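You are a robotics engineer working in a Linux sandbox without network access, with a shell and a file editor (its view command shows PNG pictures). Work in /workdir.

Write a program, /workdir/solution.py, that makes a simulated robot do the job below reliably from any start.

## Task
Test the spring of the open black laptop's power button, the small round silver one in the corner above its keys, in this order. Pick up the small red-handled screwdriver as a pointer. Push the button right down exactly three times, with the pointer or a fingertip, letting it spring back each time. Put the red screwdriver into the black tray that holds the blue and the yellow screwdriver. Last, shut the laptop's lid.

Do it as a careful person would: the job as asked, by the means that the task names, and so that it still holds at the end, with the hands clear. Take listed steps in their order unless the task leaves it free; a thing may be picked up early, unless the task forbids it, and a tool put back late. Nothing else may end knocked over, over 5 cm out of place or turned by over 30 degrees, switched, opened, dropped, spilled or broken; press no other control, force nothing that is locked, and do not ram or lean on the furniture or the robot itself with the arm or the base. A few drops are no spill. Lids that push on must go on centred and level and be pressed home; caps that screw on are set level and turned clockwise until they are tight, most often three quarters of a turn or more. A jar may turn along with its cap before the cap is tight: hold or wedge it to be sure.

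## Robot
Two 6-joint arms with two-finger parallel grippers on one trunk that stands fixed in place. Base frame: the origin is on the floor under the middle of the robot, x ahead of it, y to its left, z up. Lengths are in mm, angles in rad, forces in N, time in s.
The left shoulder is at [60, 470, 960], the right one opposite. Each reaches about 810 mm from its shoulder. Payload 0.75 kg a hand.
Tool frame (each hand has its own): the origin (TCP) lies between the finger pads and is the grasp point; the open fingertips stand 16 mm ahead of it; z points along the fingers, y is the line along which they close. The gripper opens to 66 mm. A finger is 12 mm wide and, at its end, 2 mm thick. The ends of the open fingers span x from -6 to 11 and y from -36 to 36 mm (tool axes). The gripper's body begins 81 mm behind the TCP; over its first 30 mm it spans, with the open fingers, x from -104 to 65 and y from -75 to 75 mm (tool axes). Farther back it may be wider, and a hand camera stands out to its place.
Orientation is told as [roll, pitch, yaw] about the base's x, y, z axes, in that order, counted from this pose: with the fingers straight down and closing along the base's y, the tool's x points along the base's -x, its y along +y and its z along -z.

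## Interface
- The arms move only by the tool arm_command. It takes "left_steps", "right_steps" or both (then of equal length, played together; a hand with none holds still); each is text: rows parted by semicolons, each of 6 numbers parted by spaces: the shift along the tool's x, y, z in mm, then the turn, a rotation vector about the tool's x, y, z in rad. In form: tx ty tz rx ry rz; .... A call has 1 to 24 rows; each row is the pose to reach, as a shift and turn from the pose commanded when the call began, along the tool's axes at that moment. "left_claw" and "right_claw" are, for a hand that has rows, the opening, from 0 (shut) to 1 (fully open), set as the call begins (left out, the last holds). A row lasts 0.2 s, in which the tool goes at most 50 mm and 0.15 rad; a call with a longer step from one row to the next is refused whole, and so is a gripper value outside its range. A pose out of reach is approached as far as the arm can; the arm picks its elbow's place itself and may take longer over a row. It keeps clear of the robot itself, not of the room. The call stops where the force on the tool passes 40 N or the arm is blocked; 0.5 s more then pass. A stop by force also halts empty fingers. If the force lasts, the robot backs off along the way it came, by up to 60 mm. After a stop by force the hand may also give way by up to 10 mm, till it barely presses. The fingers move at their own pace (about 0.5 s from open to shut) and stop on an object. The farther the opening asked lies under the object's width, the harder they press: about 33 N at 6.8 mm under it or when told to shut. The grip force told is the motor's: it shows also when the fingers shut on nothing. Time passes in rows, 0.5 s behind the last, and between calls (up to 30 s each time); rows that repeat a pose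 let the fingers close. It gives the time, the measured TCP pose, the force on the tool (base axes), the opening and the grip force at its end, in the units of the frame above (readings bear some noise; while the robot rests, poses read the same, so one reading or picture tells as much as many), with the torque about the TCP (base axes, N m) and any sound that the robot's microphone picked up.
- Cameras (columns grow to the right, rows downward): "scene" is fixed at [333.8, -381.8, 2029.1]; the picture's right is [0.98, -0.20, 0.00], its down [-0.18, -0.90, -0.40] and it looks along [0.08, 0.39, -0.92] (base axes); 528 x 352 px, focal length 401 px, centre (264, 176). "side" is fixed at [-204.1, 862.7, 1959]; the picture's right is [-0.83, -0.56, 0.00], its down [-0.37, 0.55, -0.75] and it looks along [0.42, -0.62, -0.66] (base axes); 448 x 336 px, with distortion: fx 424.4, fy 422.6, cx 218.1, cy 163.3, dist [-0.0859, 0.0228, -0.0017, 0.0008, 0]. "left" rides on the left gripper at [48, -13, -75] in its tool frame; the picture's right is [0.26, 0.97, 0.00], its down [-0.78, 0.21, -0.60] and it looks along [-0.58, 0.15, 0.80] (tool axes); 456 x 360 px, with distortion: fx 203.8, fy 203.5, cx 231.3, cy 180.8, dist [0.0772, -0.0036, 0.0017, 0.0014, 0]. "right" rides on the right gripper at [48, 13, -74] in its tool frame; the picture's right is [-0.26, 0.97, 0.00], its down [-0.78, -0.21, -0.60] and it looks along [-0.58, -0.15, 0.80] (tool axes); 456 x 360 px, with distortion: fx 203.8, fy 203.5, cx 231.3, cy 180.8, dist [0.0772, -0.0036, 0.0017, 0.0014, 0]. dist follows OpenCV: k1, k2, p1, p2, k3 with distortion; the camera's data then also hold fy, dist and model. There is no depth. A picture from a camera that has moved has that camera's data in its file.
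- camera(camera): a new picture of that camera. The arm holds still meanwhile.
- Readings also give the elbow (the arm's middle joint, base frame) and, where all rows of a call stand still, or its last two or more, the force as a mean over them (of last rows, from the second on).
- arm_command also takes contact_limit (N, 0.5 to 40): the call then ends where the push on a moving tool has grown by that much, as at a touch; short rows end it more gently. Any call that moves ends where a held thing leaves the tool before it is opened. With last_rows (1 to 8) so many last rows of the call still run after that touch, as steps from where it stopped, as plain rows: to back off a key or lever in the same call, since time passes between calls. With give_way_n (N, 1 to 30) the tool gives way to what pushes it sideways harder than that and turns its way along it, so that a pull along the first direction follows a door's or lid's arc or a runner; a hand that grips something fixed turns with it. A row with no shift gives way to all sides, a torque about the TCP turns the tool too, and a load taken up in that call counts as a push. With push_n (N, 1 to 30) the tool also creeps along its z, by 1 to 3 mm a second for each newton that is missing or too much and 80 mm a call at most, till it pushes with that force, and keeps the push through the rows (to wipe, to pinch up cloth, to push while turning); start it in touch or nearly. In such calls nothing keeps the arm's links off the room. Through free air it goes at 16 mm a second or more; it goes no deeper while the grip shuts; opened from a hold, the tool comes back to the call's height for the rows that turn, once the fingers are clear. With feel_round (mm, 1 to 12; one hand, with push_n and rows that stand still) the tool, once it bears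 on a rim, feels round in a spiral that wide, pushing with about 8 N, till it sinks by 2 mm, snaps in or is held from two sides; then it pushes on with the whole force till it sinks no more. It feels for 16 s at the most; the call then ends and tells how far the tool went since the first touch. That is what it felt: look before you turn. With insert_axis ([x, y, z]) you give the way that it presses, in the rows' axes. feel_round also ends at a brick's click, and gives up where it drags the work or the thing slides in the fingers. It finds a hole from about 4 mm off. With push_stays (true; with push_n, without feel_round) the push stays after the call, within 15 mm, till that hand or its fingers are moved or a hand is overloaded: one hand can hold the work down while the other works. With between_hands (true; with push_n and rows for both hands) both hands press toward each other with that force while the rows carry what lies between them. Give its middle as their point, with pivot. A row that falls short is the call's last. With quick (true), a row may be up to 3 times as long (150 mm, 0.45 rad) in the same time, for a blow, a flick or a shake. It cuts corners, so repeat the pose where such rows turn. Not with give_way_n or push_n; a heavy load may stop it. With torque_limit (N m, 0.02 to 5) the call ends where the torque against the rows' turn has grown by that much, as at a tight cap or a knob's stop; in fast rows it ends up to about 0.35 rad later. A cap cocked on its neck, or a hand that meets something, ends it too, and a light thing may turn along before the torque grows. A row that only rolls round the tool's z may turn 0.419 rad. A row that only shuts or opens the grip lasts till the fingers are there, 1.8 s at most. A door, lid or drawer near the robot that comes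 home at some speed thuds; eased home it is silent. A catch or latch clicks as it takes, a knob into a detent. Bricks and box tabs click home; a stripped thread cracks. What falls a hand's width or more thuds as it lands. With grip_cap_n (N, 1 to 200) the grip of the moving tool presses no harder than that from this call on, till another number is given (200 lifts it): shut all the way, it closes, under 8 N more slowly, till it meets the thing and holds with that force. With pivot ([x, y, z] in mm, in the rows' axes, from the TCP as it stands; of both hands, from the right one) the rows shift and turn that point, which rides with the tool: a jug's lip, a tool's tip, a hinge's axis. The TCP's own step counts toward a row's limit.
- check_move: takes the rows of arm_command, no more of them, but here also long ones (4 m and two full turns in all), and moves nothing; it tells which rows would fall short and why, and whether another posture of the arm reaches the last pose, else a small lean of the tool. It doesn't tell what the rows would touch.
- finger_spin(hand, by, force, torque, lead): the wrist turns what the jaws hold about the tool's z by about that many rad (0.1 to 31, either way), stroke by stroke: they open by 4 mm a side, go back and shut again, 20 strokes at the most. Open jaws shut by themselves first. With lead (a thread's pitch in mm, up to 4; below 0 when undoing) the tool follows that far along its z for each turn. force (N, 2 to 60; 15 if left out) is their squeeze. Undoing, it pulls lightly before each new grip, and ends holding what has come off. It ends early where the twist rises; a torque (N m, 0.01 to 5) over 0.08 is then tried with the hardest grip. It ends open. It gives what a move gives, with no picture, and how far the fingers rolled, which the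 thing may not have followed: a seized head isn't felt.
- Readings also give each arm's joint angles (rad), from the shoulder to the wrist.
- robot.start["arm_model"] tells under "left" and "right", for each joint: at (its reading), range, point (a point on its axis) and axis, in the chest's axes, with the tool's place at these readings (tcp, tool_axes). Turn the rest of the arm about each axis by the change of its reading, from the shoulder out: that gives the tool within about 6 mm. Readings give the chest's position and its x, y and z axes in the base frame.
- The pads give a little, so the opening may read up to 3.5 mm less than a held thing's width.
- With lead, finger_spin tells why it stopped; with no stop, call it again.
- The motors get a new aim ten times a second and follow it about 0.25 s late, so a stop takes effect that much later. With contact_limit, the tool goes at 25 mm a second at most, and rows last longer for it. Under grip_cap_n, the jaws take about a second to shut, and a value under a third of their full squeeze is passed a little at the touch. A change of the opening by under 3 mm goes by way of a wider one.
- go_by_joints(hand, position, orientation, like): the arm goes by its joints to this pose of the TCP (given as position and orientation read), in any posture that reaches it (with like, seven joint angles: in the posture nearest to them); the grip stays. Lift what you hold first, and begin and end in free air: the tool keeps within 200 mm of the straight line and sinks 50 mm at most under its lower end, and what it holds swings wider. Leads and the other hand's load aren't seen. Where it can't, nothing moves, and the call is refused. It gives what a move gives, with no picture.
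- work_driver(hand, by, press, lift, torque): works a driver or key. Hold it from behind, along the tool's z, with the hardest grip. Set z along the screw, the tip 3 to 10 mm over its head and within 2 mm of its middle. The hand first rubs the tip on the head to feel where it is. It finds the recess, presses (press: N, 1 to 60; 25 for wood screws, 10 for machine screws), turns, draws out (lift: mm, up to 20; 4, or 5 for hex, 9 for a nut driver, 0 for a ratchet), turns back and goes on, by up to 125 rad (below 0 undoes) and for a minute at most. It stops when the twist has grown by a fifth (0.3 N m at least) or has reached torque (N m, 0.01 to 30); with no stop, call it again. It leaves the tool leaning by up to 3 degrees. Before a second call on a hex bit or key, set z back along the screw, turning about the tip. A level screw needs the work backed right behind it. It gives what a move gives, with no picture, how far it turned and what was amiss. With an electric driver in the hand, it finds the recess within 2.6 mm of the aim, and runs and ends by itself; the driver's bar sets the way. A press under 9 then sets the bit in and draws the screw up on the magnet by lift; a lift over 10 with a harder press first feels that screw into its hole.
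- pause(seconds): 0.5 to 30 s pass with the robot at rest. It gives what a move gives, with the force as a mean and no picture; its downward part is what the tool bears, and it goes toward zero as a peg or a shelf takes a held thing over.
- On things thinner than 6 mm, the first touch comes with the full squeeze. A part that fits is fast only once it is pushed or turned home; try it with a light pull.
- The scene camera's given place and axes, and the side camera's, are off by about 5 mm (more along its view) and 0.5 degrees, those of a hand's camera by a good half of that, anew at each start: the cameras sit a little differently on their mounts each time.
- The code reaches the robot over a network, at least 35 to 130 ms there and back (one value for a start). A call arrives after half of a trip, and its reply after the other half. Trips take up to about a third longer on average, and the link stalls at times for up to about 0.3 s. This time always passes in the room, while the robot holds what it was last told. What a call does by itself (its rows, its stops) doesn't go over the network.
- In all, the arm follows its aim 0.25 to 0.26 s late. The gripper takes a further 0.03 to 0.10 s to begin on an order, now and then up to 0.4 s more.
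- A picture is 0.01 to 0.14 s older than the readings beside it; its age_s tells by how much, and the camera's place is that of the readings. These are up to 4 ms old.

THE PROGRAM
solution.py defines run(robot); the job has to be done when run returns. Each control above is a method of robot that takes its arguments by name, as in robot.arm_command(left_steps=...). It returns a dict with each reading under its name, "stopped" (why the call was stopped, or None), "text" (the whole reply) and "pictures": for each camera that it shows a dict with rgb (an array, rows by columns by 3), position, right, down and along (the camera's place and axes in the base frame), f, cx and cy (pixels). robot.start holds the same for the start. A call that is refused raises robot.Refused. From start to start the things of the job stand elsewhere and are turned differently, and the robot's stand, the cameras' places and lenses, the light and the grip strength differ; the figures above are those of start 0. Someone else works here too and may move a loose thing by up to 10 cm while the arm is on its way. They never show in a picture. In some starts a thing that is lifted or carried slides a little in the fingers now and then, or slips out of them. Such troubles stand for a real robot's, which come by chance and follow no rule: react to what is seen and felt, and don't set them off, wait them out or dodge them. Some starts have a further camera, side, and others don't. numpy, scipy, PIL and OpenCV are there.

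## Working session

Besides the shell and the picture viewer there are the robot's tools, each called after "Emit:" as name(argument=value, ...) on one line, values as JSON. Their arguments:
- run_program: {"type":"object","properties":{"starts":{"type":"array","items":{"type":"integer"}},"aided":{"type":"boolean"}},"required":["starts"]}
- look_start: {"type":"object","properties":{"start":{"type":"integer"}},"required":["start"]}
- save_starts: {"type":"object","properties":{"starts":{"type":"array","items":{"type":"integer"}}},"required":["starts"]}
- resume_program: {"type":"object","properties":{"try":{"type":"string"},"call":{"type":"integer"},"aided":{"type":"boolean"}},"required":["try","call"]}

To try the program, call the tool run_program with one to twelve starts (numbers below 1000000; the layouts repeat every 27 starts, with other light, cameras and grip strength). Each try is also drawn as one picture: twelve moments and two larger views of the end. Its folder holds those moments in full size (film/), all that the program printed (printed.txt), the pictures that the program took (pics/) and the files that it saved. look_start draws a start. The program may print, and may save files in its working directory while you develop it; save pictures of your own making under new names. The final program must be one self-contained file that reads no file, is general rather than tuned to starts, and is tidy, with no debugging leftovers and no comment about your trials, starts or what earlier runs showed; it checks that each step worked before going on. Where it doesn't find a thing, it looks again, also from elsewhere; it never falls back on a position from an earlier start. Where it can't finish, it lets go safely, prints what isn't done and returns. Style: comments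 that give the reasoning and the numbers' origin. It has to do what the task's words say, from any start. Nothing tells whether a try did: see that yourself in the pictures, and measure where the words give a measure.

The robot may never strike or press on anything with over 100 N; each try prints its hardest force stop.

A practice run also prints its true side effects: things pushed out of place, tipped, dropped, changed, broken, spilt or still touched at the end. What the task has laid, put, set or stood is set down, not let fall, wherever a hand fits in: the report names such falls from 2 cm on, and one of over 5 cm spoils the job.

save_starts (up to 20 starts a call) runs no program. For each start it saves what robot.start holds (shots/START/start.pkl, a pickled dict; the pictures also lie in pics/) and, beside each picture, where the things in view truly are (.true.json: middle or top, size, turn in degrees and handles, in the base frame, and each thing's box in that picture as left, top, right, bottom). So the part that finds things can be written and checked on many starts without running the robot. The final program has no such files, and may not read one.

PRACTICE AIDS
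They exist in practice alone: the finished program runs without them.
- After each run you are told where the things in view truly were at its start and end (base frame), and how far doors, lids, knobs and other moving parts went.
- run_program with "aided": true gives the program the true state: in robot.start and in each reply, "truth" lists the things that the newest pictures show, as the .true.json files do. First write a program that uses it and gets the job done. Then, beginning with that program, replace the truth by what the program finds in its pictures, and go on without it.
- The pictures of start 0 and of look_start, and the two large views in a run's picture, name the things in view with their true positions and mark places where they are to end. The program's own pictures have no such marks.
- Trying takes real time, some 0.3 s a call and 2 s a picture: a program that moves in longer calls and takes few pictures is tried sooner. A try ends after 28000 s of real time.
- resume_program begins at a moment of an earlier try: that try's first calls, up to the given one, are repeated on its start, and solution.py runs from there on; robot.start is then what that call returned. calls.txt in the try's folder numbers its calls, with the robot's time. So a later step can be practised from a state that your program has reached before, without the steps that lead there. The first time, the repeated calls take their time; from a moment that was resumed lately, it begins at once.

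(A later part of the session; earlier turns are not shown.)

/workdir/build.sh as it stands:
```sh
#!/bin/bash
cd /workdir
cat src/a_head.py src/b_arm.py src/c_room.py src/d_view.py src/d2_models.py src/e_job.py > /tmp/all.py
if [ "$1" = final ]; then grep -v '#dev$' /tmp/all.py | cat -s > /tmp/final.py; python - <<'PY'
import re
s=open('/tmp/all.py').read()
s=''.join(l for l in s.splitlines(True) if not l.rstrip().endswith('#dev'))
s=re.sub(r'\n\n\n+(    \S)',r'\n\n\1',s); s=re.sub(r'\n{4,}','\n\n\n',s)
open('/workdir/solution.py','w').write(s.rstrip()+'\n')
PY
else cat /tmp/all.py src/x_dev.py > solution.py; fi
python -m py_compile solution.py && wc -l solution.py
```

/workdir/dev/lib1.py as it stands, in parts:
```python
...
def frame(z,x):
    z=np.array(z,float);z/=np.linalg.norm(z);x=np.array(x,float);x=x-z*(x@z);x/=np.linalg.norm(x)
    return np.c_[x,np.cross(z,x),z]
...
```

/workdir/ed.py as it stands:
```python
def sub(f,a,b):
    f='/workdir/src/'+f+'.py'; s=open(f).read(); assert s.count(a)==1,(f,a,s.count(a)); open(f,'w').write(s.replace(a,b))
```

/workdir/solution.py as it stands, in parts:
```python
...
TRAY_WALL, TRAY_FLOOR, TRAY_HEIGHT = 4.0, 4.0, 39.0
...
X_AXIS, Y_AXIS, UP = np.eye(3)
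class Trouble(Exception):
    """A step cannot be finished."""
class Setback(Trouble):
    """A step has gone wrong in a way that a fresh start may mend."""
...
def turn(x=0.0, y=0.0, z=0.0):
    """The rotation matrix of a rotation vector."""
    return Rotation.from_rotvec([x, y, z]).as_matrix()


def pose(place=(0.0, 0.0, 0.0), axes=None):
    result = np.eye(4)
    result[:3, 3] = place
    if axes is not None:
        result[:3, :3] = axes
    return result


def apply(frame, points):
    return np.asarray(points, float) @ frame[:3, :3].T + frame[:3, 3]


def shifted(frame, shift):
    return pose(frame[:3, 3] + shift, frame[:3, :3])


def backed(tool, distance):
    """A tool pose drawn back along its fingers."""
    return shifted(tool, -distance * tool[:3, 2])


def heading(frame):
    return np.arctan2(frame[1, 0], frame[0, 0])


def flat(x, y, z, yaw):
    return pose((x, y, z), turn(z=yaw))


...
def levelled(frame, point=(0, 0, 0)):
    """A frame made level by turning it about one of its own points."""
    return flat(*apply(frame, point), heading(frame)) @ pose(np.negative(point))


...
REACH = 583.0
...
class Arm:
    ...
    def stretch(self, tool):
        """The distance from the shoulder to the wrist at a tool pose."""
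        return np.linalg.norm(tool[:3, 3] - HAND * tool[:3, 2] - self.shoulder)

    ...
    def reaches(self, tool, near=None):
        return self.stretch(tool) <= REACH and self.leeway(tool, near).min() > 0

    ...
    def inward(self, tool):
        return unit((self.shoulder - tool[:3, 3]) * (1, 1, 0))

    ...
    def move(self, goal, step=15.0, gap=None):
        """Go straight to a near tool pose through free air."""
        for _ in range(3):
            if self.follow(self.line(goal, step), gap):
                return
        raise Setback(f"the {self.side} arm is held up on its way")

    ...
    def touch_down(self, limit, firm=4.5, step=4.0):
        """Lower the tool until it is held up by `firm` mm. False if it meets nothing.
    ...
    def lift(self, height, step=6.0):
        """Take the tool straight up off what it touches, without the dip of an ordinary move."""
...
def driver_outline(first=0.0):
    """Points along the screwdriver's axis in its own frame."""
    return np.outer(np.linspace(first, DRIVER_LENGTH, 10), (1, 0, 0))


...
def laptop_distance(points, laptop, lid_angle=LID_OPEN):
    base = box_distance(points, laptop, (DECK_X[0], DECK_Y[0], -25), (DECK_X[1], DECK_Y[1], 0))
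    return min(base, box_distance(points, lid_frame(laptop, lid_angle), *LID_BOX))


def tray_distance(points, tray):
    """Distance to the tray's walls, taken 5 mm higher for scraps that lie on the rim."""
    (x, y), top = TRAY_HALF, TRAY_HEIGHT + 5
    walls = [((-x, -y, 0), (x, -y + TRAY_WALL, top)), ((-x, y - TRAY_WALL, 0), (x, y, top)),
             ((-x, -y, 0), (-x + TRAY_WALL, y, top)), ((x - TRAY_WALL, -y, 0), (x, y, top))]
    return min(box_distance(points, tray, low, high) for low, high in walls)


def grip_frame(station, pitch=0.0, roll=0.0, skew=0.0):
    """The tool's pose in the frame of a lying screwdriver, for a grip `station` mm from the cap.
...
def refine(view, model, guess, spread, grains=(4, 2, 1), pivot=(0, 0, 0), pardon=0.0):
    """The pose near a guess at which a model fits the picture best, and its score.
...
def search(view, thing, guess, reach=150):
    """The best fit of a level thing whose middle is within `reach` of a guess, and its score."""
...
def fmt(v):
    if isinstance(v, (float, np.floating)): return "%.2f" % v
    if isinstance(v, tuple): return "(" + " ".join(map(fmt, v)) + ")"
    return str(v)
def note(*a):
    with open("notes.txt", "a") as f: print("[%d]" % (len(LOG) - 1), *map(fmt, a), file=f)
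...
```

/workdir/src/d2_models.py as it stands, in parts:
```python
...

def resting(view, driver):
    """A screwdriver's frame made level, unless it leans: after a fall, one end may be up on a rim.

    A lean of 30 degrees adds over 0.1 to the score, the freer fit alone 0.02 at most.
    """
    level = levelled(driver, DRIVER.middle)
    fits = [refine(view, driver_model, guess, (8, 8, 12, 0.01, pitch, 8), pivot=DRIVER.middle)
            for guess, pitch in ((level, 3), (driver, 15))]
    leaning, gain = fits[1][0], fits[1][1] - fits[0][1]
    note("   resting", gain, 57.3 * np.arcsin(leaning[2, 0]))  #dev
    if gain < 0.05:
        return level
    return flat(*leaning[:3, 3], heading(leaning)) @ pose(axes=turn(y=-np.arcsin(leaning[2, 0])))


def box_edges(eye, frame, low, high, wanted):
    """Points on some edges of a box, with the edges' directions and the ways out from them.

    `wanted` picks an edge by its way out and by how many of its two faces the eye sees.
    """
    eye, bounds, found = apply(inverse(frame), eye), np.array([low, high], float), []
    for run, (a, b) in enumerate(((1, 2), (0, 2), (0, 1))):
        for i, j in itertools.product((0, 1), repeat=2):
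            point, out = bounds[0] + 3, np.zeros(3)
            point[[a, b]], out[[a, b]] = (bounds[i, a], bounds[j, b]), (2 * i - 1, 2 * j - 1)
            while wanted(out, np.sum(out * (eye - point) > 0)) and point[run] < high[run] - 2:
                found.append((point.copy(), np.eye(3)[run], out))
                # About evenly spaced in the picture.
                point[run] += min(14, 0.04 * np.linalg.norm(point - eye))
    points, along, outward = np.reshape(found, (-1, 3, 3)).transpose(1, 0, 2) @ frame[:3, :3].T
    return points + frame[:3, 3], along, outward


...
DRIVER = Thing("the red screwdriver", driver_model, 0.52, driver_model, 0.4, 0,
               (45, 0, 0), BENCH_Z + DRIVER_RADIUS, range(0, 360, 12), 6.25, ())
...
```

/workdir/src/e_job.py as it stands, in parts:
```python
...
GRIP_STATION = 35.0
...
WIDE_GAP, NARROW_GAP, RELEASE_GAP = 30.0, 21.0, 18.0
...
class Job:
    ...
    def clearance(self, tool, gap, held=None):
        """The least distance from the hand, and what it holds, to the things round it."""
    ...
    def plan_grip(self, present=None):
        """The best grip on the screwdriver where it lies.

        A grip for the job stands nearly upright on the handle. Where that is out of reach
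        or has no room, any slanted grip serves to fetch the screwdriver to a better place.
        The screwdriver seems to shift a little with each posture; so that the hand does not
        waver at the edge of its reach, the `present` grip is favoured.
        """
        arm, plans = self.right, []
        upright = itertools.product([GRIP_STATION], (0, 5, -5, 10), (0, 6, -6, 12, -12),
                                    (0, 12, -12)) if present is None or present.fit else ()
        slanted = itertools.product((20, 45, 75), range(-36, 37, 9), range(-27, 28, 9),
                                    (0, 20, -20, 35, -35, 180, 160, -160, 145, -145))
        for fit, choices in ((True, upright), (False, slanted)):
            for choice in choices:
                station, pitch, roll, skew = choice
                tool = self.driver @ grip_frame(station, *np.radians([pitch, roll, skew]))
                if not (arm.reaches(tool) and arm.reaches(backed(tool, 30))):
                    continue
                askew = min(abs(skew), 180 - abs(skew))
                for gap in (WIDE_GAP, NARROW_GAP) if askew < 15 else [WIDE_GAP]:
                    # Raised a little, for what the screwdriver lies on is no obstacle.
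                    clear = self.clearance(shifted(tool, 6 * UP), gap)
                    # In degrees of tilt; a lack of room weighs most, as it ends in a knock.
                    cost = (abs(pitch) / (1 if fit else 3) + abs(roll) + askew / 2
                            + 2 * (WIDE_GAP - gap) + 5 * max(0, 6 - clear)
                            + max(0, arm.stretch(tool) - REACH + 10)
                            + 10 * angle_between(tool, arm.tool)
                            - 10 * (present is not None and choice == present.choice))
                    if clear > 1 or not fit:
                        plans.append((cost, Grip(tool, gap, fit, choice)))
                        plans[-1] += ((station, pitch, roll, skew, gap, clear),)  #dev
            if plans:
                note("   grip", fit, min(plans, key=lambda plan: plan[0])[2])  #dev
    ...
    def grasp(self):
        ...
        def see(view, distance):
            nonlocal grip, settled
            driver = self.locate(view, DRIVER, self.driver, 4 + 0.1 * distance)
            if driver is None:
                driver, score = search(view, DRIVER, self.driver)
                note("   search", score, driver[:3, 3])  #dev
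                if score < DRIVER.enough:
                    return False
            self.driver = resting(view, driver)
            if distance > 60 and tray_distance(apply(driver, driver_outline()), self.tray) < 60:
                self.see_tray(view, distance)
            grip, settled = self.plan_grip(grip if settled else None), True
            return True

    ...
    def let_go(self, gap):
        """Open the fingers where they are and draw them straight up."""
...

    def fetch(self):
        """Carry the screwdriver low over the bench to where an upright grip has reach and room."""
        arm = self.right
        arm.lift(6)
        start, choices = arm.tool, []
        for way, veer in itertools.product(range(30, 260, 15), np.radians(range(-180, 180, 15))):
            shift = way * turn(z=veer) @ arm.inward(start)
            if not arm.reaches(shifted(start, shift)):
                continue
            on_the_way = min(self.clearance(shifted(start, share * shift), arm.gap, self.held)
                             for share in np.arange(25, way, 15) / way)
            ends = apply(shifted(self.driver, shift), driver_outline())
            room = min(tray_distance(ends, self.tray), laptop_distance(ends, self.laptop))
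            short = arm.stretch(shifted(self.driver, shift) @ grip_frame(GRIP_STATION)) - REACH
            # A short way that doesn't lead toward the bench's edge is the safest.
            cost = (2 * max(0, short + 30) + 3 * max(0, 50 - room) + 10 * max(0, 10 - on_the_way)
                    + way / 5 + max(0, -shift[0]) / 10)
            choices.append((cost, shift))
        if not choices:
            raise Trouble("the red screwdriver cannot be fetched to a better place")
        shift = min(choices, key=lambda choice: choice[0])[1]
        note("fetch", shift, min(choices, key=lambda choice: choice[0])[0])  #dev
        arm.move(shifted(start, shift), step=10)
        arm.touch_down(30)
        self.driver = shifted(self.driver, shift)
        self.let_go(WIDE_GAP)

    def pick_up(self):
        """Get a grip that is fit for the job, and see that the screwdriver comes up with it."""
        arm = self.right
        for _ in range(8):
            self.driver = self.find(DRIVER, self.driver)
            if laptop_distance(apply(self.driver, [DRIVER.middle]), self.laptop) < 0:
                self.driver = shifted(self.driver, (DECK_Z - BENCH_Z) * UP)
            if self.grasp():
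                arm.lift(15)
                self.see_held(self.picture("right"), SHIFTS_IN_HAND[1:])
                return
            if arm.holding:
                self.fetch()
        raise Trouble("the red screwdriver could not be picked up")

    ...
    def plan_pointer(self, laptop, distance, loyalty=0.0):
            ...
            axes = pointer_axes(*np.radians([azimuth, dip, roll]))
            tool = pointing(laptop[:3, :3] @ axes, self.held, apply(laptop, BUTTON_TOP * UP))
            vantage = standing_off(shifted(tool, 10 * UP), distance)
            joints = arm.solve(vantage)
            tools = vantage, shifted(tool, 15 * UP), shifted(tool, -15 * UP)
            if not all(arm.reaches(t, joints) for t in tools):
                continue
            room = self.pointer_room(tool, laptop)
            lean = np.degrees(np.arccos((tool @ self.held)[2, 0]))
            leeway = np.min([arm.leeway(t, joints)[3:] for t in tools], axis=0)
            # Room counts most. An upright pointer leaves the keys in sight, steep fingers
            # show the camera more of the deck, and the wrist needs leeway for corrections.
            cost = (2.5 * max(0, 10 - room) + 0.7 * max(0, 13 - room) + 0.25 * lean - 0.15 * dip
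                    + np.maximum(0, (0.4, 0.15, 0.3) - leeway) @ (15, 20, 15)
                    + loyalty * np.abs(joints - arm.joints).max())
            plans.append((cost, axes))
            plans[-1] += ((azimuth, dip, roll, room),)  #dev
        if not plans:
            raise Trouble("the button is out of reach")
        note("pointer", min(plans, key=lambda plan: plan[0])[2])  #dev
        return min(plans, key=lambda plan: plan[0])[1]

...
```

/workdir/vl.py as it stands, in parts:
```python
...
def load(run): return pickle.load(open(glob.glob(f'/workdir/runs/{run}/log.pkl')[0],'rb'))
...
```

```bash
cd /workdir; export OMP_NUM_THREADS=1 OPENBLAS_NUM_THREADS=1; python - <<'E'
import re
from ed import sub
s=open('src/d2_models.py').read()
old=s[s.index('def resting('):s.index('def box_edges(')]
sub('d2_models',old,'''def resting(view, driver, earlier):
    """A screwdriver's frame made level, unless it leans steeply, as on a rim after a fall.

    A level one seems to lean by 10 degrees at most, and up to 25 degrees a level grip takes
    it. Once it was seen to lean more, the lower limit holds, so that the hand does not waver.
    """
    free, _ = refine(view, driver_model, driver, (8, 8, 12, 0.01, 15, 8), pivot=DRIVER.middle)
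    note("   resting", lean(free))  #dev
    if abs(lean(free)) < (10 if lean(earlier) else 25):
        return levelled(driver, DRIVER.middle)
    return flat(*free[:3, 3], heading(free)) @ pose(axes=turn(y=-np.radians(lean(free))))


''')
sub('a_head','''def flat(x, y, z, yaw):''','''def lean(frame):
    """How steeply a frame's x axis rises, in whole degrees."""
    return round(np.degrees(np.arcsin(frame[2, 0])))


def flat(x, y, z, yaw):''')
sub('e_job','self.driver = resting(view, driver)','self.driver = resting(view, driver, self.driver)')
sub('e_job','''            lean = np.degrees(np.arccos((tool @ self.held)[2, 0]))
''','''            aslant = 90 - lean(tool @ self.held)
''')
sub('e_job','''0.7 * max(0, 13 - room) + 0.25 * lean - 0.15 * dip
                    + np.maximum(0, (0.4, 0.15, 0.3) - leeway) @ (15, 20, 15)
''','''0.7 * max(0, 13 - room) + 0.25 * aslant - 0.15 * dip
                    + np.maximum(0, (0.4, 0.15, 0.3) - leeway) @ (15, 20, 15)
''')
sub('e_job','''        A grip for the job stands nearly upright on the handle. Where that is out of reach
        or has no room, any slanted grip serves to fetch the screwdriver to a better place.
''','''        A grip for the job stands nearly upright on the level handle. Where that cannot be
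        had, any slanted grip serves to fetch the screwdriver to a better place.
''')
sub('e_job','''        arm, plans = self.right, []
        upright = itertools.product([GRIP_STATION], (0, 5, -5, 10), (0, 6, -6, 12, -12),
                                    (0, 12, -12)) if present is None or present.fit else ()
''','''        arm, plans, slope = self.right, [], lean(self.driver)
        hopeful = not slope and (present is None or present.fit)
        upright = itertools.product([GRIP_STATION], (0, 5, -5, 10), (0, 6, -6, 12, -12),
                                    (0, 12, -12)) if hopeful else ()
''')
sub('e_job','''                    clear = self.clearance(shifted(tool, 6 * UP), gap)
                    # In degrees of tilt; a lack of room weighs most, as it ends in a knock.
                    cost = (abs(pitch) / (1 if fit else 3) + abs(roll) + askew / 2
''','''                    clear = min(self.clearance(shifted(backed(tool, way), 6 * UP), gap)
                                for way in (0, 50, 100))
                    # In degrees of tilt; a lack of room weighs most, as it ends in a knock.
                    cost = (abs(pitch - slope) / (1 if fit else 3) + abs(roll) + askew / 2
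''')
s=open('src/e_job.py').read()
old=s[s.index('    def fetch(self):'):s.index('    def pick_up(self):')]
sub('e_job',old,'''    def fetch(self):
        """Carry the screwdriver to where an upright grip has reach and room.

        It goes low over the bench, or, where that way is barred, high enough to clear the tray.
        """
        arm, choices = self.right, []
        veers = np.radians(range(-180, 180, 15))
        for rise, way, veer in itertools.product((6, TRAY_HEIGHT + 15), range(30, 260, 15), veers):
            start, shift = shifted(arm.tool, rise * UP), way * turn(z=veer) @ arm.inward(arm.tool)
            if not arm.reaches(shifted(start, shift)):
                continue
            on_the_way = min(self.clearance(shifted(start, share * shift), arm.gap, self.held)
                             for share in np.arange(25, way, 15) / way)
            ends = apply(shifted(self.driver, shift), driver_outline())
            room = min(tray_distance(ends, self.tray), laptop_distance(ends, self.laptop))
            short = arm.stretch(shifted(self.driver, shift) @ grip_frame(GRIP_STATION)) - REACH
            # A short, low way that doesn't lead toward the bench's edge is the safest.
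            cost = (2 * max(0, short + 30) + 3 * max(0, 50 - room) + 10 * max(0, 10 - on_the_way)
                    + way / 5 + rise / 3 + max(0, -shift[0]) / 10)
            choices.append((cost, rise, shift))
        if not choices:
            raise Trouble("the red screwdriver cannot be fetched to a better place")
        _, rise, shift = min(choices, key=lambda choice: choice[0])
        note("fetch", rise, shift, _)  #dev
        arm.lift(rise)
        arm.move(shifted(arm.tool, shift), step=10)
        # It may have lain on something as high as the tray.
        arm.touch_down(rise + TRAY_HEIGHT + 10)
        self.driver = shifted(self.driver, shift)
        self.let_go(WIDE_GAP)

''')
E
./build.sh; awk 'length>100 && !/#dev$/ {print FILENAME": "FNR}' src/[a-e]*.py
cat > t66.py <<'E'
# replan the first grip of earlier runs with the new code and compare with the notes
import glob,pickle,re,time,numpy as np
import solution as S
got=[]
S.note=lambda *a: got.append(a)
class R: pass
same=n=0
for run in sorted(glob.glob('runs/03[2346]*')):
    L=pickle.load(open(run+'/log.pkl','rb')); r=R(); r.start=L[0][2]; job=S.Job(r)
    notes=open(run+'/notes.txt').read()
    m=re.search(r'\[(\d+)\]\s+grip (\w+) (\(.*\))',notes); i=int(m.group(1))
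    for _,_,o in L[:i+1]: job.link.reading.update(o)
    sn=L[i][2]['snap']; job.laptop,job.tray,job.driver=sn['laptop'],sn['tray'],sn['driver']
    t=time.time(); g=job.plan_grip(); new=S.fmt(got[-1][2]); n+=1
    if new.split()[:5]==m.group(3).split()[:5]: same+=1
    else: print(run,m.group(2),m.group(3),'->',g.fit,new)
    if time.time()-t>1.5: print('  slow',run,round(time.time()-t,1))
print(same,n)
E
python t66.py
```

```text
1712 solution.py
41 41
```

```bash
cd /workdir; ./build.sh && cat src/z_stress.py >> solution.py
```

```text
1712 solution.py
```

Emit:
run_program(starts=[412,415,418,409,439], aided=true)

```text
start 412: the program ran to its end; ended at 337 s after 146 calls; force stops 0; side effects: driver red on the floor; floor chip was pushed out of place; driver red was dropped, not set down; precision screwdriver was let fall 87 cm into its place; picture: runs/045_start412/film.png
truly, at the start (base frame, mm): precision screwdriver middle [576.0, -397.0, 887.0], turned -35.0 degrees; screwdriver tray top [432.0, -241.0, 884.0], turned -90.0 degrees; laptop lid middle [433.0, 50.0, 1017.0], turned to 85.3 degrees (shut 0.0, open 120.0); scrubbing brush middle [397.0, 550.0, 922.0], turned 0.0 degrees; vice jaw middle [310.0, 740.0, 950.0], slid to 0.0 (shut 0.0, open 80.0); precision screwdriver middle [430.0, -279.0, 891.0], turned -93.0 degrees; vice screw bar middle [235.0, 740.0, 926.0], turned to 0.0 degrees (shut 0.0, open -200.0); edge connector strip middle [398.0, 241.0, 881.0], turned -114.0 degrees; screwdriver tray middle [432.0, -241.0, 900.0], turned -93.0 degrees; spray bottle trigger middle [545.0, 748.0, 1105.0], turned to -0.0 degrees (shut 0.0, open 20.0); memory board middle [489.0, 291.0, 881.0], turned 2.0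 degrees; precision screwdriver middle [433.0, -227.0, 891.0], turned -93.0 degrees; board fragment middle [600.0, -550.0, 884.0], turned -90.0 degrees; plastic offcut middle [527.0, -199.0, 922.0], turned -145.0 degrees; board fragment middle [567.0, -243.0, 896.0], turned 131.0 degrees; plastic offcut middle [603.0, 305.0, 891.0], turned -76.0 degrees
truly, at the end (base frame, mm): precision screwdriver middle [305.0, -164.0, 7.0], turned 22.0 degrees; screwdriver tray top [432.0, -241.0, 884.0], turned -90.0 degrees; laptop lid middle [433.0, 50.0, 1017.0], turned to 85.2 degrees (shut 0.0, open 120.0); scrubbing brush middle [397.0, 550.0, 922.0], turned 0.0 degrees; vice jaw middle [310.0, 740.0, 950.0], slid to 0.0 (shut 0.0, open 80.0); precision screwdriver middle [430.0, -279.0, 891.0], turned -93.0 degrees; edge connector strip middle [398.0, 241.0, 881.0], turned -114.0 degrees; vice screw bar middle [235.0, 740.0, 926.0], turned to 0.0 degrees (shut 0.0, open -200.0); screwdriver tray middle [432.0, -241.0, 900.0], turned -93.0 degrees; memory board middle [489.0, 291.0, 881.0], turned 2.0 degrees; precision screwdriver middle [433.0, -227.0, 891.0], turned -93.0 degrees; spray bottle trigger middle [545.0, 748.0, 1105.0], turned to -0.0 degrees (shut 0.0, open 20.0); board fragment middle [600.0, -550.0, 884.0], turned -90.0 degrees; plastic offcut middle [527.0, -199.0, 922.0], turned -145.0 degrees; plastic offcut middle [603.0, 305.0, 891.0], turned -76.0 degrees; board fragment middle [567.0, -243.0, 896.0], turned 131.0 degrees
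truly, parts that move: laptop lid turns from 0 (shut) to 120 (open) degrees: 85.3 at the start, 85.2 to 85.3 on the way, 85.2 at the end; vice jaw slides from 0 (shut) to 80 (open) mm: 0 at the start, 0 to 0 on the way, 0 at the end; vice screw bar turns from 0 (shut) to -200 (open) degrees: 0 at the start, 0 to 0 on the way, 0 at the end; spray bottle trigger turns from 0 (shut) to 20 (open) degrees: -0 at the start, -0 to -0 on the way, -0 at the end; laptop power button slides from 0 (shut) to 1 (open) mm: -0 at the start, -0 to -0 on the way, -0 at the end; disk eraser switch turns from -22 (shut) to 22 (open) degrees: -22 at the start, -22 to -22 on the way, -22 at the end
Setback: test drop lean_out
Stopped: the red screwdriver is nowhere to be seen
Not done: 3 presses of the button (0 heard); the red screwdriver into the tray; shutting the lid

start 415: the program ran to its end; ended at 302 s after 120 calls; force stops 0; side effects: none; picture: runs/045_start415/film.png
truly, at the start (base frame, mm): precision screwdriver middle [459.0, -247.0, 887.0], turned 17.0 degrees; screwdriver tray top [532.0, -91.0, 884.0], turned -90.0 degrees; laptop lid middle [533.0, 200.0, 1017.0], turned to 85.3 degrees (shut 0.0, open 120.0); edge connector strip middle [498.0, 391.0, 881.0], turned -114.0 degrees; scrubbing brush middle [497.0, 700.0, 922.0], turned 0.0 degrees; memory board middle [589.0, 441.0, 881.0], turned 2.0 degrees; laptop middle [434.0, 193.0, 894.0], turned -86.0 degrees; coax socket middle [638.0, 420.0, 885.0], turned -76.0 degrees
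truly, at the end (base frame, mm): precision screwdriver middle [531.0, -101.0, 891.0], turned 86.0 degrees; screwdriver tray top [532.0, -93.0, 884.0], turned -90.0 degrees; laptop lid middle [432.0, 192.0, 912.0], turned to -0.0 degrees (shut 0.0, open 120.0); edge connector strip middle [498.0, 391.0, 881.0], turned -114.0 degrees; scrubbing brush middle [497.0, 700.0, 922.0], turned 0.0 degrees; memory board middle [589.0, 441.0, 881.0], turned 2.0 degrees; laptop middle [434.0, 192.0, 894.0], turned -87.0 degrees; coax socket middle [638.0, 420.0, 885.0], turned -76.0 degrees; coax socket middle [653.0, 399.0, 885.0], turned -76.0 degrees; coax socket middle [660.0, 438.0, 885.0], turned -38.0 degrees; coax socket middle [668.0, 419.0, 885.0], turned -22.0 degrees; coax socket middle [689.0, 460.0, 885.0], turned -140.0 degrees
truly, parts that move: laptop lid turns from 0 (shut) to 120 (open) degrees: 85.3 at the start, -0 to 85.3 on the way, -0 at the end; laptop power button slides from 0 (shut) to 1 (open) mm: -0 at the start, -0 to 1.1 on the way, -0 at the end
Setback: test drop lean_in
All done.

start 418: the program ran to its end; ended at 315 s after 119 calls; force stops 0; side effects: none; picture: runs/045_start418/film.png
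truly, at the start (base frame, mm): precision screwdriver middle [558.0, -468.0, 887.0], turned 37.0 degrees; screwdriver tray top [452.0, -270.0, 884.0], turned 117.0 degrees; laptop lid middle [483.0, 50.0, 1017.0], turned to 85.3 degrees (shut 0.0, open 120.0); plastic offcut middle [387.0, -350.0, 922.0], turned 62.0 degrees; scrubbing brush middle [447.0, 550.0, 922.0], turned 0.0 degrees; vice jaw middle [360.0, 740.0, 950.0], slid to 0.0 (shut 0.0, open 80.0); precision screwdriver middle [458.0, -283.0, 891.0], turned 114.0 degrees; vice screw bar middle [285.0, 740.0, 926.0], turned to 0.0 degrees (shut 0.0, open -200.0); screwdriver tray middle [452.0, -270.0, 900.0], turned 113.0 degrees; precision screwdriver middle [437.0, -235.0, 891.0], turned 114.0 degrees; spray bottle trigger middle [595.0, 748.0, 1105.0], turned to -0.0 degrees (shut 0.0, open 20.0); memory board middle [539.0, 291.0, 881.0], turned 2.0 degrees; antenna lead middle [392.0, -137.0, 870.0]
truly, at the end (base frame, mm): screwdriver tray top [452.0, -270.0, 884.0], turned 117.0 degrees; laptop lid middle [483.0, 50.0, 1017.0], turned to 85.2 degrees (shut 0.0, open 120.0); plastic offcut middle [387.0, -350.0, 922.0], turned 62.0 degrees; scrubbing brush middle [447.0, 550.0, 922.0], turned 0.0 degrees; precision screwdriver middle [458.0, -283.0, 891.0], turned 114.0 degrees; vice jaw middle [360.0, 740.0, 950.0], slid to 0.0 (shut 0.0, open 80.0); vice screw bar middle [285.0, 740.0, 926.0], turned to 0.0 degrees (shut 0.0, open -200.0); screwdriver tray middle [452.0, -270.0, 900.0], turned 114.0 degrees; precision screwdriver middle [437.0, -235.0, 891.0], turned 114.0 degrees; memory board middle [539.0, 291.0, 881.0], turned 2.0 degrees; spray bottle trigger middle [595.0, 748.0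, 1105.0], turned to -0.0 degrees (shut 0.0, open 20.0); antenna lead middle [413.0, -142.0, 868.0]; board fragment middle [650.0, -550.0, 884.0], turned -90.0 degrees; coax socket middle [639.0, 310.0, 885.0], turned -140.0 degrees; plastic offcut middle [653.0, 305.0, 891.0], turned -76.0 degrees; board fragment middle [617.0, -243.0, 896.0], turned 131.0 degrees
truly, parts that move: laptop lid turns from 0 (shut) to 120 (open) degrees: 85.3 at the start, 85.2 to 85.3 on the way, 85.2 at the end; vice jaw slides from 0 (shut) to 80 (open) mm: 0 at the start, 0 to 0 on the way, 0 at the end; vice screw bar turns from 0 (shut) to -200 (open) degrees: 0 at the start, 0 to 0 on the way, 0 at the end; spray bottle trigger turns from 0 (shut) to 20 (open) degrees: -0 at the start, -0 to -0 on the way, -0 at the end; disk eraser switch turns from -22 (shut) to 22 (open) degrees: -22 at the start, -22 to -22 on the way, -22 at the end; erase button slides from 0 (shut) to 3 (open) mm: -0 at the start, -0 to -0 on the way, -0 at the end; laptop power button slides from 0 (shut) to 1 (open) mm: -0 at the start, -0 to -0 on the way, -0 at the end
Setback: test drop lean_out
Setback: the red screwdriver has slipped out of the fingers
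Stopped: the red screwdriver is nowhere to be seen
Not done: 3 presses of the button (0 heard); the red screwdriver into the tray; shutting the lid

start 409: the program ran to its end; ended at 354 s after 152 calls; force stops 0; side effects: none; picture: runs/045_start409/film.png
truly, at the start (base frame, mm): precision screwdriver middle [705.0, -350.0, 887.0], turned 44.0 degrees; screwdriver tray top [532.0, -191.0, 884.0], turned -90.0 degrees; laptop lid middle [533.0, 100.0, 1017.0], turned to 85.3 degrees (shut 0.0, open 120.0); scrubbing brush middle [497.0, 600.0, 922.0], turned 0.0 degrees; vice screw bar middle [335.0, 790.0, 926.0], turned to 0.0 degrees (shut 0.0, open -200.0); vice jaw middle [410.0, 790.0, 950.0], slid to 0.0 (shut 0.0, open 80.0); memory board middle [589.0, 341.0, 881.0], turned 2.0 degrees; precision screwdriver middle [530.0, -229.0, 891.0], turned -93.0 degrees
truly, at the end (base frame, mm): precision screwdriver middle [533.0, -204.0, 891.0], turned 86.0 degrees; screwdriver tray top [532.0, -191.0, 884.0], turned -90.0 degrees; laptop lid middle [431.0, 91.0, 912.0], turned to -0.0 degrees (shut 0.0, open 120.0); scrubbing brush middle [497.0, 600.0, 922.0], turned 0.0 degrees; vice screw bar middle [335.0, 790.0, 926.0], turned to 0.0 degrees (shut 0.0, open -200.0); vice jaw middle [410.0, 790.0, 950.0], slid to 0.0 (shut 0.0, open 80.0); memory board middle [589.0, 341.0, 881.0], turned 2.0 degrees; precision screwdriver middle [530.0, -229.0, 891.0], turned -93.0 degrees; screwdriver tray middle [532.0, -191.0, 900.0], turned -93.0 degrees; coax socket middle [638.0, 320.0, 885.0], turned -76.0 degrees; coax socket middle [660.0, 338.0, 885.0], turned -38.0 degrees; precision screwdriver middle [533.0, -177.0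, 891.0], turned -93.0 degrees
truly, parts that move: laptop lid turns from 0 (shut) to 120 (open) degrees: 85.3 at the start, -0 to 85.3 on the way, -0 at the end; vice screw bar turns from 0 (shut) to -200 (open) degrees: 0 at the start, 0 to 0 on the way, 0 at the end; vice jaw slides from 0 (shut) to 80 (open) mm: 0 at the start, 0 to 0 on the way, 0 at the end; disk eraser switch turns from -22 (shut) to 22 (open) degrees: -22 at the start, -22 to -22 on the way, -22 at the end; laptop power button slides from 0 (shut) to 1 (open) mm: -0 at the start, -0 to 1.1 on the way, -0 at the end
Setback: test drop keys
All done.

start 439: the program ran to its end; ended at 371 s after 155 calls; force stops 0; side effects: driver red on the floor; driver red was dropped, not set down; precision screwdriver was let fall 75 cm into its place; picture: runs/045_start439/film.png
truly, at the start (base frame, mm): precision screwdriver middle [576.0, -397.0, 887.0], turned -35.0 degrees; screwdriver tray top [432.0, -241.0, 884.0], turned -90.0 degrees; laptop lid middle [433.0, 50.0, 1017.0], turned to 85.3 degrees (shut 0.0, open 120.0); scrubbing brush middle [397.0, 550.0, 922.0], turned 0.0 degrees; vice jaw middle [310.0, 740.0, 950.0], slid to 0.0 (shut 0.0, open 80.0); precision screwdriver middle [430.0, -279.0, 891.0], turned -93.0 degrees; vice screw bar middle [235.0, 740.0, 926.0], turned to 0.0 degrees (shut 0.0, open -200.0); edge connector strip middle [398.0, 241.0, 881.0], turned -114.0 degrees; screwdriver tray middle [432.0, -241.0, 900.0], turned -93.0 degrees; memory board middle [489.0, 291.0, 881.0], turned 2.0 degrees; precision screwdriver middle [433.0, -227.0, 891.0], turned -93.0 degrees; board fragment middle [600.0, -550.0, 884.0], turned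 -90.0 degrees; plastic offcut middle [527.0, -199.0, 922.0], turned -145.0 degrees; coax socket middle [589.0, 310.0, 885.0], turned -140.0 degrees; coax socket middle [553.0, 249.0, 885.0], turned -76.0 degrees; board fragment middle [567.0, -243.0, 896.0], turned 131.0 degrees
truly, at the end (base frame, mm): precision screwdriver middle [292.0, -122.0, 7.0], turned 89.0 degrees; screwdriver tray top [432.0, -241.0, 884.0], turned -90.0 degrees; laptop lid middle [433.0, 50.0, 1017.0], turned to 85.2 degrees (shut 0.0, open 120.0); scrubbing brush middle [397.0, 550.0, 922.0], turned 0.0 degrees; vice jaw middle [310.0, 740.0, 950.0], slid to 0.0 (shut 0.0, open 80.0); precision screwdriver middle [430.0, -279.0, 891.0], turned -93.0 degrees; vice screw bar middle [235.0, 740.0, 926.0], turned to 0.0 degrees (shut 0.0, open -200.0); edge connector strip middle [398.0, 241.0, 881.0], turned -114.0 degrees; screwdriver tray middle [432.0, -241.0, 900.0], turned -93.0 degrees; memory board middle [489.0, 291.0, 881.0], turned 2.0 degrees; precision screwdriver middle [433.0, -227.0, 891.0], turned -93.0 degrees; board fragment middle [600.0, -550.0, 884.0], turned -90.0 degrees; plastic offcut middle [527.0, -199.0, 922.0], turned -145.0 degrees; coax socket middle [589.0, 310.0, 885.0], turned -140.0 degrees; coax socket middle [553.0, 249.0, 885.0], turned -76.0 degrees; board fragment middle [567.0, -243.0, 896.0], turned 131.0 degrees
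truly, parts that move: laptop lid turns from 0 (shut) to 120 (open) degrees: 85.3 at the start, 85.2 to 85.3 on the way, 85.2 at the end; vice jaw slides from 0 (shut) to 80 (open) mm: 0 at the start, 0 to 0 on the way, 0 at the end; vice screw bar turns from 0 (shut) to -200 (open) degrees: 0 at the start, 0 to 0 on the way, 0 at the end; disk eraser switch turns from -22 (shut) to 22 (open) degrees: -22 at the start, -22 to -22 on the way, -22 at the end; laptop power button slides from 0 (shut) to 1 (open) mm: -0 at the start, -0 to -0 on the way, -0 at the end; spray bottle trigger turns from 0 (shut) to 20 (open) degrees: -0 at the start, -0 to -0 on the way, -0 at the end
Setback: test drop lean_out
Stopped: the red screwdriver is nowhere to be seen
Not done: 3 presses of the button (0 heard); the red screwdriver into the tray; shutting the lid
```

```bash
cd /workdir; for s in 412 439 418; do echo == $s; grep -v -E "off |stroke|look_at|wide|travel|locate the tray" runs/045_start$s/notes.txt | cut -c1-140 | sed -n '/TEST/,$p' | head -26; done; python - <<'E'
import pickle
for s in (412,439,418):
  L=pickle.load(open(f'/workdir/runs/045_start{s}/log.pkl','rb')); last=None; print(s)
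  for i,(n,kw,o) in enumerate(L):
    for t in o.get('truth',[]):
        if t['name']=='precision screwdriver' and abs(t['centre'][2]-891)>0.6:
            v=[round(x) for x in t['centre']]
            if v!=last: print('  ',i,v); last=v
E
```

```text
== 412
[32] TEST DROP lean_out 0.54 [ 423.8 -175.2  952.4]
[32] SETBACK test drop lean_out False [ 423.8 -175.2  952.4]
[36] sight the red screwdriver 0.32 0.61 fixed [ 761.  -367.2  886.3] 117.56
[39] sight the red screwdriver 0.29 0.55 hand [ 710.8 -295.6  886.3] -76.80
[41] sight the red screwdriver 0.53 1.01 fixed [ 402.5 -123.2  886.3] -45.59
[41]    grip True (35.00 5 0 0 30.00 9.07)
[42] homing 100 t=110 at [ 433.2 -154.5  994.7] err [-0.6  0.5 -1.4] ang 0.5 qerr [ 0  8 -7  4  8  4] bias [ 0 -1 -2 -2 -3  0] F [-16.8, -13
[43]    locate the red screwdriver 0.20 [ 394.1 -175.   880.9] [  4.6   5.  -64.4]
[43]    search 0.52 [ 428.9 -136.5  892.2]
[47] sight the red screwdriver 0.49 1.14 fixed [ 402.7 -123.5  886.3] -45.35
[47]    grip True (35.00 5 0 0 30.00 9.18)
[48] homing 100 t=121 at [ 434.4 -156.3  997.7] err [ 0.4 -1.1  1.6] ang 0.5 qerr [ 1 -4  1 -7 -2 -5] bias [ 0  0 -1  1 -3  2] F [16.2, 12.6
[49]    locate the red screwdriver 0.17 [ 383.8 -181.5  888.2] [ -2.1   7.8 -50.4]
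[49]    search 0.53 [ 427.7 -135.   907.4]
[49]    resting 37
[49]    grip False (45 36 0 0 30.00 5.00)
[51] homing 100 t=130 at [ 424.5 -178.8 1017.4] err [-1.3 -1.7 -1. ] ang 0.6 qerr [ 0 -2  6 -4  2  5] bias [ 0  0 -3  2 -4  0] F [-13.9, -11
[52]    locate the red screwdriver 0.66 [ 429.6 -144.8  877.5] [-31.8 -28.7 -93.2]
[52]    resting 41
[52]    grip False (45 36 0 0 30.00 2.87)
[53] homing 30 t=135 at [ 426.2 -176.   950.7] err [ 0.2 -0.6 -0.6] ang 0.3 qerr [-3 -1  3  3 -5 -3] bias [ 1  1 -5  1 -2  1] F [1.2, 2.0, 7
[54]    locate the red screwdriver 0.56 [ 427.8 -139.1  881.5] [-34.6 -30.1 -92.4]
[54]    resting 42
[54]    grip False (75 36 0 0 30.00 4.29)
[55] homing 30 t=138 at [ 421.1 -191.1  970.6] err [-0.8 -0.6 -3.1] ang 0.6 qerr [ 1  5  1 -4  1  0] bias [ 0 -1 -5  3 -3  1] F [8.3, 7.5, -
[56]    locate the red screwdriver 0.63 [ 427.8 -141.3  880.2] [-36.4 -31.5 -91.7]
== 439
[41] TEST DROP lean_out 0.53 [ 423.3 -174.   954.9]
[41] SETBACK test drop lean_out False [ 423.3 -174.   954.9]
[45] sight the red screwdriver 0.28 0.53 fixed [ 629.8 -249.1  886.3] -40.87
[48] sight the red screwdriver 0.31 0.60 hand [ 650.4 -296.7  886.3] -62.95
[50] sight the red screwdriver 0.64 1.23 fixed [ 413.  -122.8  886.3] -89.45
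[50]    grip True (35.00 0 6 12 30.00 10.83)
[52] homing 100 t=127 at [ 402.7 -159.9  992.1] err [ 0.6  0.4 -4.1] ang 0.4 qerr [ 4  7  3 -8 -8  7] bias [-1  3 -5  4  4 -1] F [-12.6, -12
[53]    locate the red screwdriver 0.53 [ 431.3 -130.8  889. ] [ -0.2  -2.9 -87.5]
[53]    resting 31
[53]    grip False (45 36 0 0 30.00 6.15)
[54] homing 100 t=132 at [ 428.1 -182.6 1017.2] err [-1.4  0.3 -0.9] ang 0.5 qerr [ 2  6 -6 -1  8  0] bias [-2  1 -3  4  0 -1] F [-15.5, -11
[55]    locate the red screwdriver 0.64 [ 429.6 -139.4  875.9] [-28.1 -26.  -92.7]
[55]    resting 38
[55]    grip False (45 36 0 0 30.00 1.30)
[56] homing 30 t=137 at [ 426.4 -175.7  947.2] err [-0.2 -1.7 -2. ] ang 0.3 qerr [-2  2  5 -1 -3 -1] bias [-1  0 -5  4  1  0] F [0.1, -1.4, 
[57]    locate the red screwdriver 0.56 [ 428.5 -133.1  880.7] [-31.  -27.7 -91.3]
[57]    resting 38
[57]    grip False (75 36 0 0 30.00 3.63)
[58] homing 30 t=140 at [ 422.5 -192.7  969.5] err [-1.3 -2.   0.3] ang 0.4 qerr [-3 -1  0  0  7 -2] bias [ 0  0 -5  4 -1  1] F [15.8, 13.1,
[59]    locate the red screwdriver 0.61 [ 428.7 -135.7  878.8] [-32.  -29.5 -90.9]
[59]    resting 39
[59]    grip False (75 36 0 0 30.00 1.87)
[60] homing 12 t=144 at [ 423.6 -192.4  950.6] err [-0.1  0.1  0.1] ang 0.1 qerr [-1 -1  1  2 -5 -1] bias [ 0  1 -5  4  0  1] F [2.7, 1.3, 6
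[61]    locate the red screwdriver 0.58 [ 427.7 -133.6  878.7] [-32.7 -28.9 -90.9]
[61]    resting 39
[61]    grip False (75 36 0 0 30.00 3.65)
== 418
[38] TEST DROP lean_out 0.24 [ 399.  -192.2  951.6]
[38] SETBACK test drop lean_out False [ 399.  -192.2  951.6]
[42] sight the red screwdriver 0.26 0.50 fixed [ 640.5 -525.2  886.3] -93.86
[45] sight the red screwdriver 0.26 0.49 hand [ 622.8 -521.7  886.3] -79.44
[47] sight the red screwdriver 0.69 1.33 fixed [ 374.7 -137.5  886.3] -67.03
[47]    grip True (35.00 0 0 0 30.00 26.00)
[49] homing 100 t=121 at [ 386.6 -170.3  991.4] err [-1.8 -0.5 -4.6] ang 0.8 qerr [ 3  6  6 -2  2  6] bias [ 1  8 -8 -3  0  3] F [-12.4, -13
[50]    locate the red screwdriver 0.62 [ 379.4 -144.5  893.9] [ -2.6  -4.1 -69.2]
[50]    resting 24
[50]    grip True (35.00 0 0 0 30.00 34.40)
[51] homing 30 t=124 at [ 392.3 -177.8  935. ] err [ 0.6 -0.7 -2.1] ang 0.4 qerr [ 0  7 -2 -3  1  3] bias [ 1  6 -7 -3  0  2] F [1.1, 1.1, 5
[52]    locate the red screwdriver 0.56 [ 379.  -142.3  899.3] [ -3.7  -3.9 -70.1]
[52]    resting 26
[52]    grip False (20 27 0 0 30.00 32.69)
[53] homing 30 t=128 at [ 387.7 -165.3  934.2] err [ 1.  -0.5 -1.9] ang 0.4 qerr [ 0  8 -5 -1  0  7] bias [ 1  3 -5 -3  0  2] F [-10.3, -9.4
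[54]    locate the red screwdriver 0.71 [ 379.4 -147.2  885.3] [-15.3 -22.9 -67.3]
[54]    resting 26
[54]    grip False (20 27 0 0 30.00 32.96)
[55] homing 12 t=133 at [ 385.9 -164.8  917.8] err [-0.2 -0.4 -0.2] ang 0.2 qerr [ 1  3 -3 -1  2  1] bias [ 1  1 -3 -3 -1  2] F [4.4, 2.3, 6
[56]    locate the red screwdriver 0.67 [ 378.8 -146.9  885.9] [-15.1 -22.9 -67.1]
[56]    resting 26
[56]    grip False (20 27 0 0 30.00 33.13)
[59] down t=140 at [ 383.6 -165.9  902. ] err [-1.9 -2.2 -4.8] ang 1.1 qerr [ 1 11 -2 -2  9  1] bias [ 1  1 -4 -3 -1  2] F [-5.0, -5.6, 0.9]
[61] shut t=142 at [ 383.3 -166.   902.5] err [-2.2 -2.3 -4.3] ang 1.3 qerr [ 2 11 -3 -8 15  4] bias [ 1  1 -4 -3 -1  2] F [-3.3, -3.3, 0.1]
[61] fetch 6 [-131.4  -30.9    0. ] 42.14
[63]    !! stopped in row 13 (right hand): the held thing left the tool; the commanded pose is now the measured one ['heard: thud, thud']
412
   0 [576, -397, 887]
   26 [575, -396, 887]
   27 [575, -396, 896]
   28 [576, -396, 904]
   30 [417, -208, 944]
   31 [416, -189, 933]
   64 [415, -189, 933]
   65 [414, -189, 988]
   66 [274, -206, 989]
   67 [274, -206, 988]
   68 [275, -206, 983]
   69 [275, -206, 980]
   70 [275, -205, 975]
   71 [275, -205, 971]
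   72 [275, -205, 967]
   73 [275, -205, 962]
   74 [275, -205, 958]
   75 [275, -205, 956]
   76 [275, -205, 950]
   77 [275, -205, 947]
   78 [275, -205, 943]
   79 [274, -206, 938]
   80 [274, -206, 934]
   81 [274, -206, 930]
   82 [274, -206, 926]
   83 [273, -207, 921]
   84 [273, -207, 917]
   85 [273, -207, 913]
   86 [273, -208, 911]
   87 [272, -208, 906]
   88 [272, -209, 902]
   89 [272, -209, 897]
   90 [271, -210, 894]
   91 [271, -210, 890]
   92 [270, -211, 885]
   93 [269, -212, 880]
   94 [269, -212, 881]
   95 [302, -165, 7]
   96 [305, -164, 7]
439
   0 [576, -397, 887]
   16 [507, -439, 887]
   37 [509, -437, 900]
   39 [417, -208, 945]
   40 [417, -186, 930]
   67 [415, -186, 987]
   68 [286, -234, 989]
   69 [286, -235, 987]
   70 [286, -235, 983]
   71 [286, -235, 980]
   72 [286, -235, 975]
   73 [286, -235, 971]
   74 [286, -234, 966]
   75 [286, -234, 963]
   76 [286, -234, 958]
   77 [286, -235, 955]
   78 [286, -235, 951]
   79 [286, -235, 946]
   80 [287, -235, 943]
   81 [286, -235, 939]
   82 [286, -236, 934]
   83 [286, -236, 930]
   84 [286, -236, 926]
   85 [285, -237, 921]
   86 [285, -237, 919]
   87 [285, -237, 914]
   88 [284, -237, 910]
   89 [284, -238, 906]
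   90 [283, -238, 902]
   91 [283, -239, 899]
   92 [282, -239, 894]
   93 [281, -239, 889]
   94 [281, -240, 885]
   95 [280, -241, 881]
   97 [292, -117, 7]
   98 [292, -122, 7]
418
   0 [558, -468, 887]
   15 [523, -538, 887]
   33 [524, -538, 904]
   35 [416, -234, 943]
   36 [416, -234, 942]
   37 [407, -212, 920]
   61 [402, -213, 920]
   62 [403, -212, 926]
   63 [74, -190, 52]
   64 [74, -190, 53]
```

```bash
cd /workdir; export OMP_NUM_THREADS=1 OPENBLAS_NUM_THREADS=1; python - <<'E'
from ed import sub
sub('e_job','''            ends = apply(shifted(self.driver, shift), driver_outline())
            room = min(tray_distance(ends, self.tray), laptop_distance(ends, self.laptop))
            short = arm.stretch(shifted(self.driver, shift) @ grip_frame(GRIP_STATION)) - REACH
            # A short, low way that doesn't lead toward the bench's edge is the safest.
            cost = (2 * max(0, short + 30) + 3 * max(0, 50 - room) + 10 * max(0, 10 - on_the_way)
                    + way / 5 + rise / 3 + max(0, -shift[0]) / 10)
''','''            lain = shifted(levelled(self.driver, DRIVER.middle), shift)
            ends = apply(lain, driver_outline())
            room = min(tray_distance(ends, self.tray), laptop_distance(ends, self.laptop))
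            short = arm.stretch(lain @ grip_frame(GRIP_STATION)) - REACH
            # The bench is sure to come as near as the tray's middle; farther out, it is cluttered.
            astray = 5 * max(0, self.tray[0, 3] - apply(lain, DRIVER.middle)[0]) + max(0, shift[0])
            cost = (2 * max(0, short + 30) + 3 * max(0, 50 - room) + 10 * max(0, 10 - on_the_way)
                    + astray + way / 5 + rise / 3 + max(0, -shift[0]) / 10)
''')
sub('e_job','''range(30, 260, 15), veers):''','''range(30, 310, 15), veers):''')
sub('e_job','''        arm.touch_down(rise + TRAY_HEIGHT + 10)
''','''        if not arm.touch_down(rise + TRAY_HEIGHT + 10):
            raise Setback("the red screwdriver finds nothing to lie on")
''')
E
./build.sh; cat > t67.py <<'E'
# replan the fetches of earlier runs
import glob,pickle,re,time,numpy as np
import solution as S
class Stop(Exception): pass
def note(*a):
    if a[0]=='fetch': raise Stop(a)
S.note=note
class R: pass
for run in sorted(glob.glob('runs/0[34]*')):
    try: notes=open(run+'/notes.txt').read()
    except OSError: continue
    ms=list(re.finditer(r'\[(\d+)\] shut .*\n\[(\d+)\] fetch (.*)',notes))
    if not ms: continue
    try: L=pickle.load(open(run+'/log.pkl','rb'))
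    except OSError: continue
    for m in ms[:2]:
        r=R(); r.start=L[0][2]; job=S.Job(r); i=int(m.group(1))
        for _,_,o in L[:i+1]: job.link.reading.update(o)
        sn=L[i][2]['snap']; job.laptop,job.tray,job.driver,job.held=sn['laptop'],sn['tray'],sn['driver'],sn['held']
        t=time.time()
        try: job.fetch()
        except Stop as s: a=s.args[0]; print(run[5:],'mid',S.apply(job.driver,S.DRIVER.middle),'tray',job.tray[:2,3],'|',m.group(3),'->',a[1],a[2],round(a[3]),'%.1fs'%(time.time()-t))
E
python t67.py
```

```text
1715 solution.py
030_start219 mid [ 717.4 -352.2  881.8] tray [ 483.5 -252.9] | [-138.5  -57.5    0. ] 43.85 -> 6 [-138.5  -57.6    0. ] 46 1.9s
030_start220 mid [ 681.1 -326.8  887.3] tray [ 556.3 -185.4] | [-90.5 -53.2   0. ] 30.05 -> 6 [-90.6 -53.1   0. ] 32 2.2s
032_start101 mid [ 671.1 -319.   885.1] tray [ 520.  -209.2] | [-103.1  -61.4    0. ] 34.31 -> 6 [-103.   -61.6    0. ] 36 2.1s
032_start112 mid [ 679.9 -326.   887.1] tray [ 528.1 -194.6] | [-90.7 -52.9   0. ] 30.07 -> 6 [-90.7 -53.    0. ] 32 1.8s
032_start112 mid [ 695.4 -365.8  886.7] tray [ 528.1 -194.6] | [-94.6 -45.7   0. ] 30.46 -> 6 [-94.5 -45.7   0. ] 32 1.6s
034_start139 mid [ 681.  -325.9  886.3] tray [ 535.1 -197.8] | [-90.6 -53.1   0. ] 30.06 -> 6 [-90.6 -53.1   0. ] 32 1.5s
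044_start415 mid [ 481.  -105.4  900.6] tray [533.1 -94.2] | [ -44.6 -127.4    0. ] 145.53 -> 54.0 [  53. -280.    0.] 128 1.3s
045_start409 mid [ 676.1 -323.9  889. ] tray [ 527.3 -193.4] | 6 [-90.2 -53.7   0. ] 32.02 -> 6 [-90.2 -53.7   0. ] 32 1.5s
045_start412 mid [ 423.5 -173.3  910.7] tray [ 442.4 -256.3] | 54.00 [-133.9  -17.5    0. ] 58.39 -> 54.0 [  31. -238.    0.] 150 1.8s
045_start418 mid [ 393.7 -184.4  905.8] tray [ 449.6 -271.9] | 6 [-131.4  -30.9    0. ] 42.14 -> 54.0 [  61.8 -262.8    0. ] 134 2.4s
045_start439 mid [ 424.9 -168.6  907.2] tray [ 442.4 -257.8] | 54.00 [-124.6  -51.9    0. ] 59.98 -> 54.0 [  33.7 -252.8    0. ] 147 1.8s
```

```bash
cd /workdir; ./build.sh && cat src/z_stress.py >> solution.py
```

```text
1715 solution.py
```

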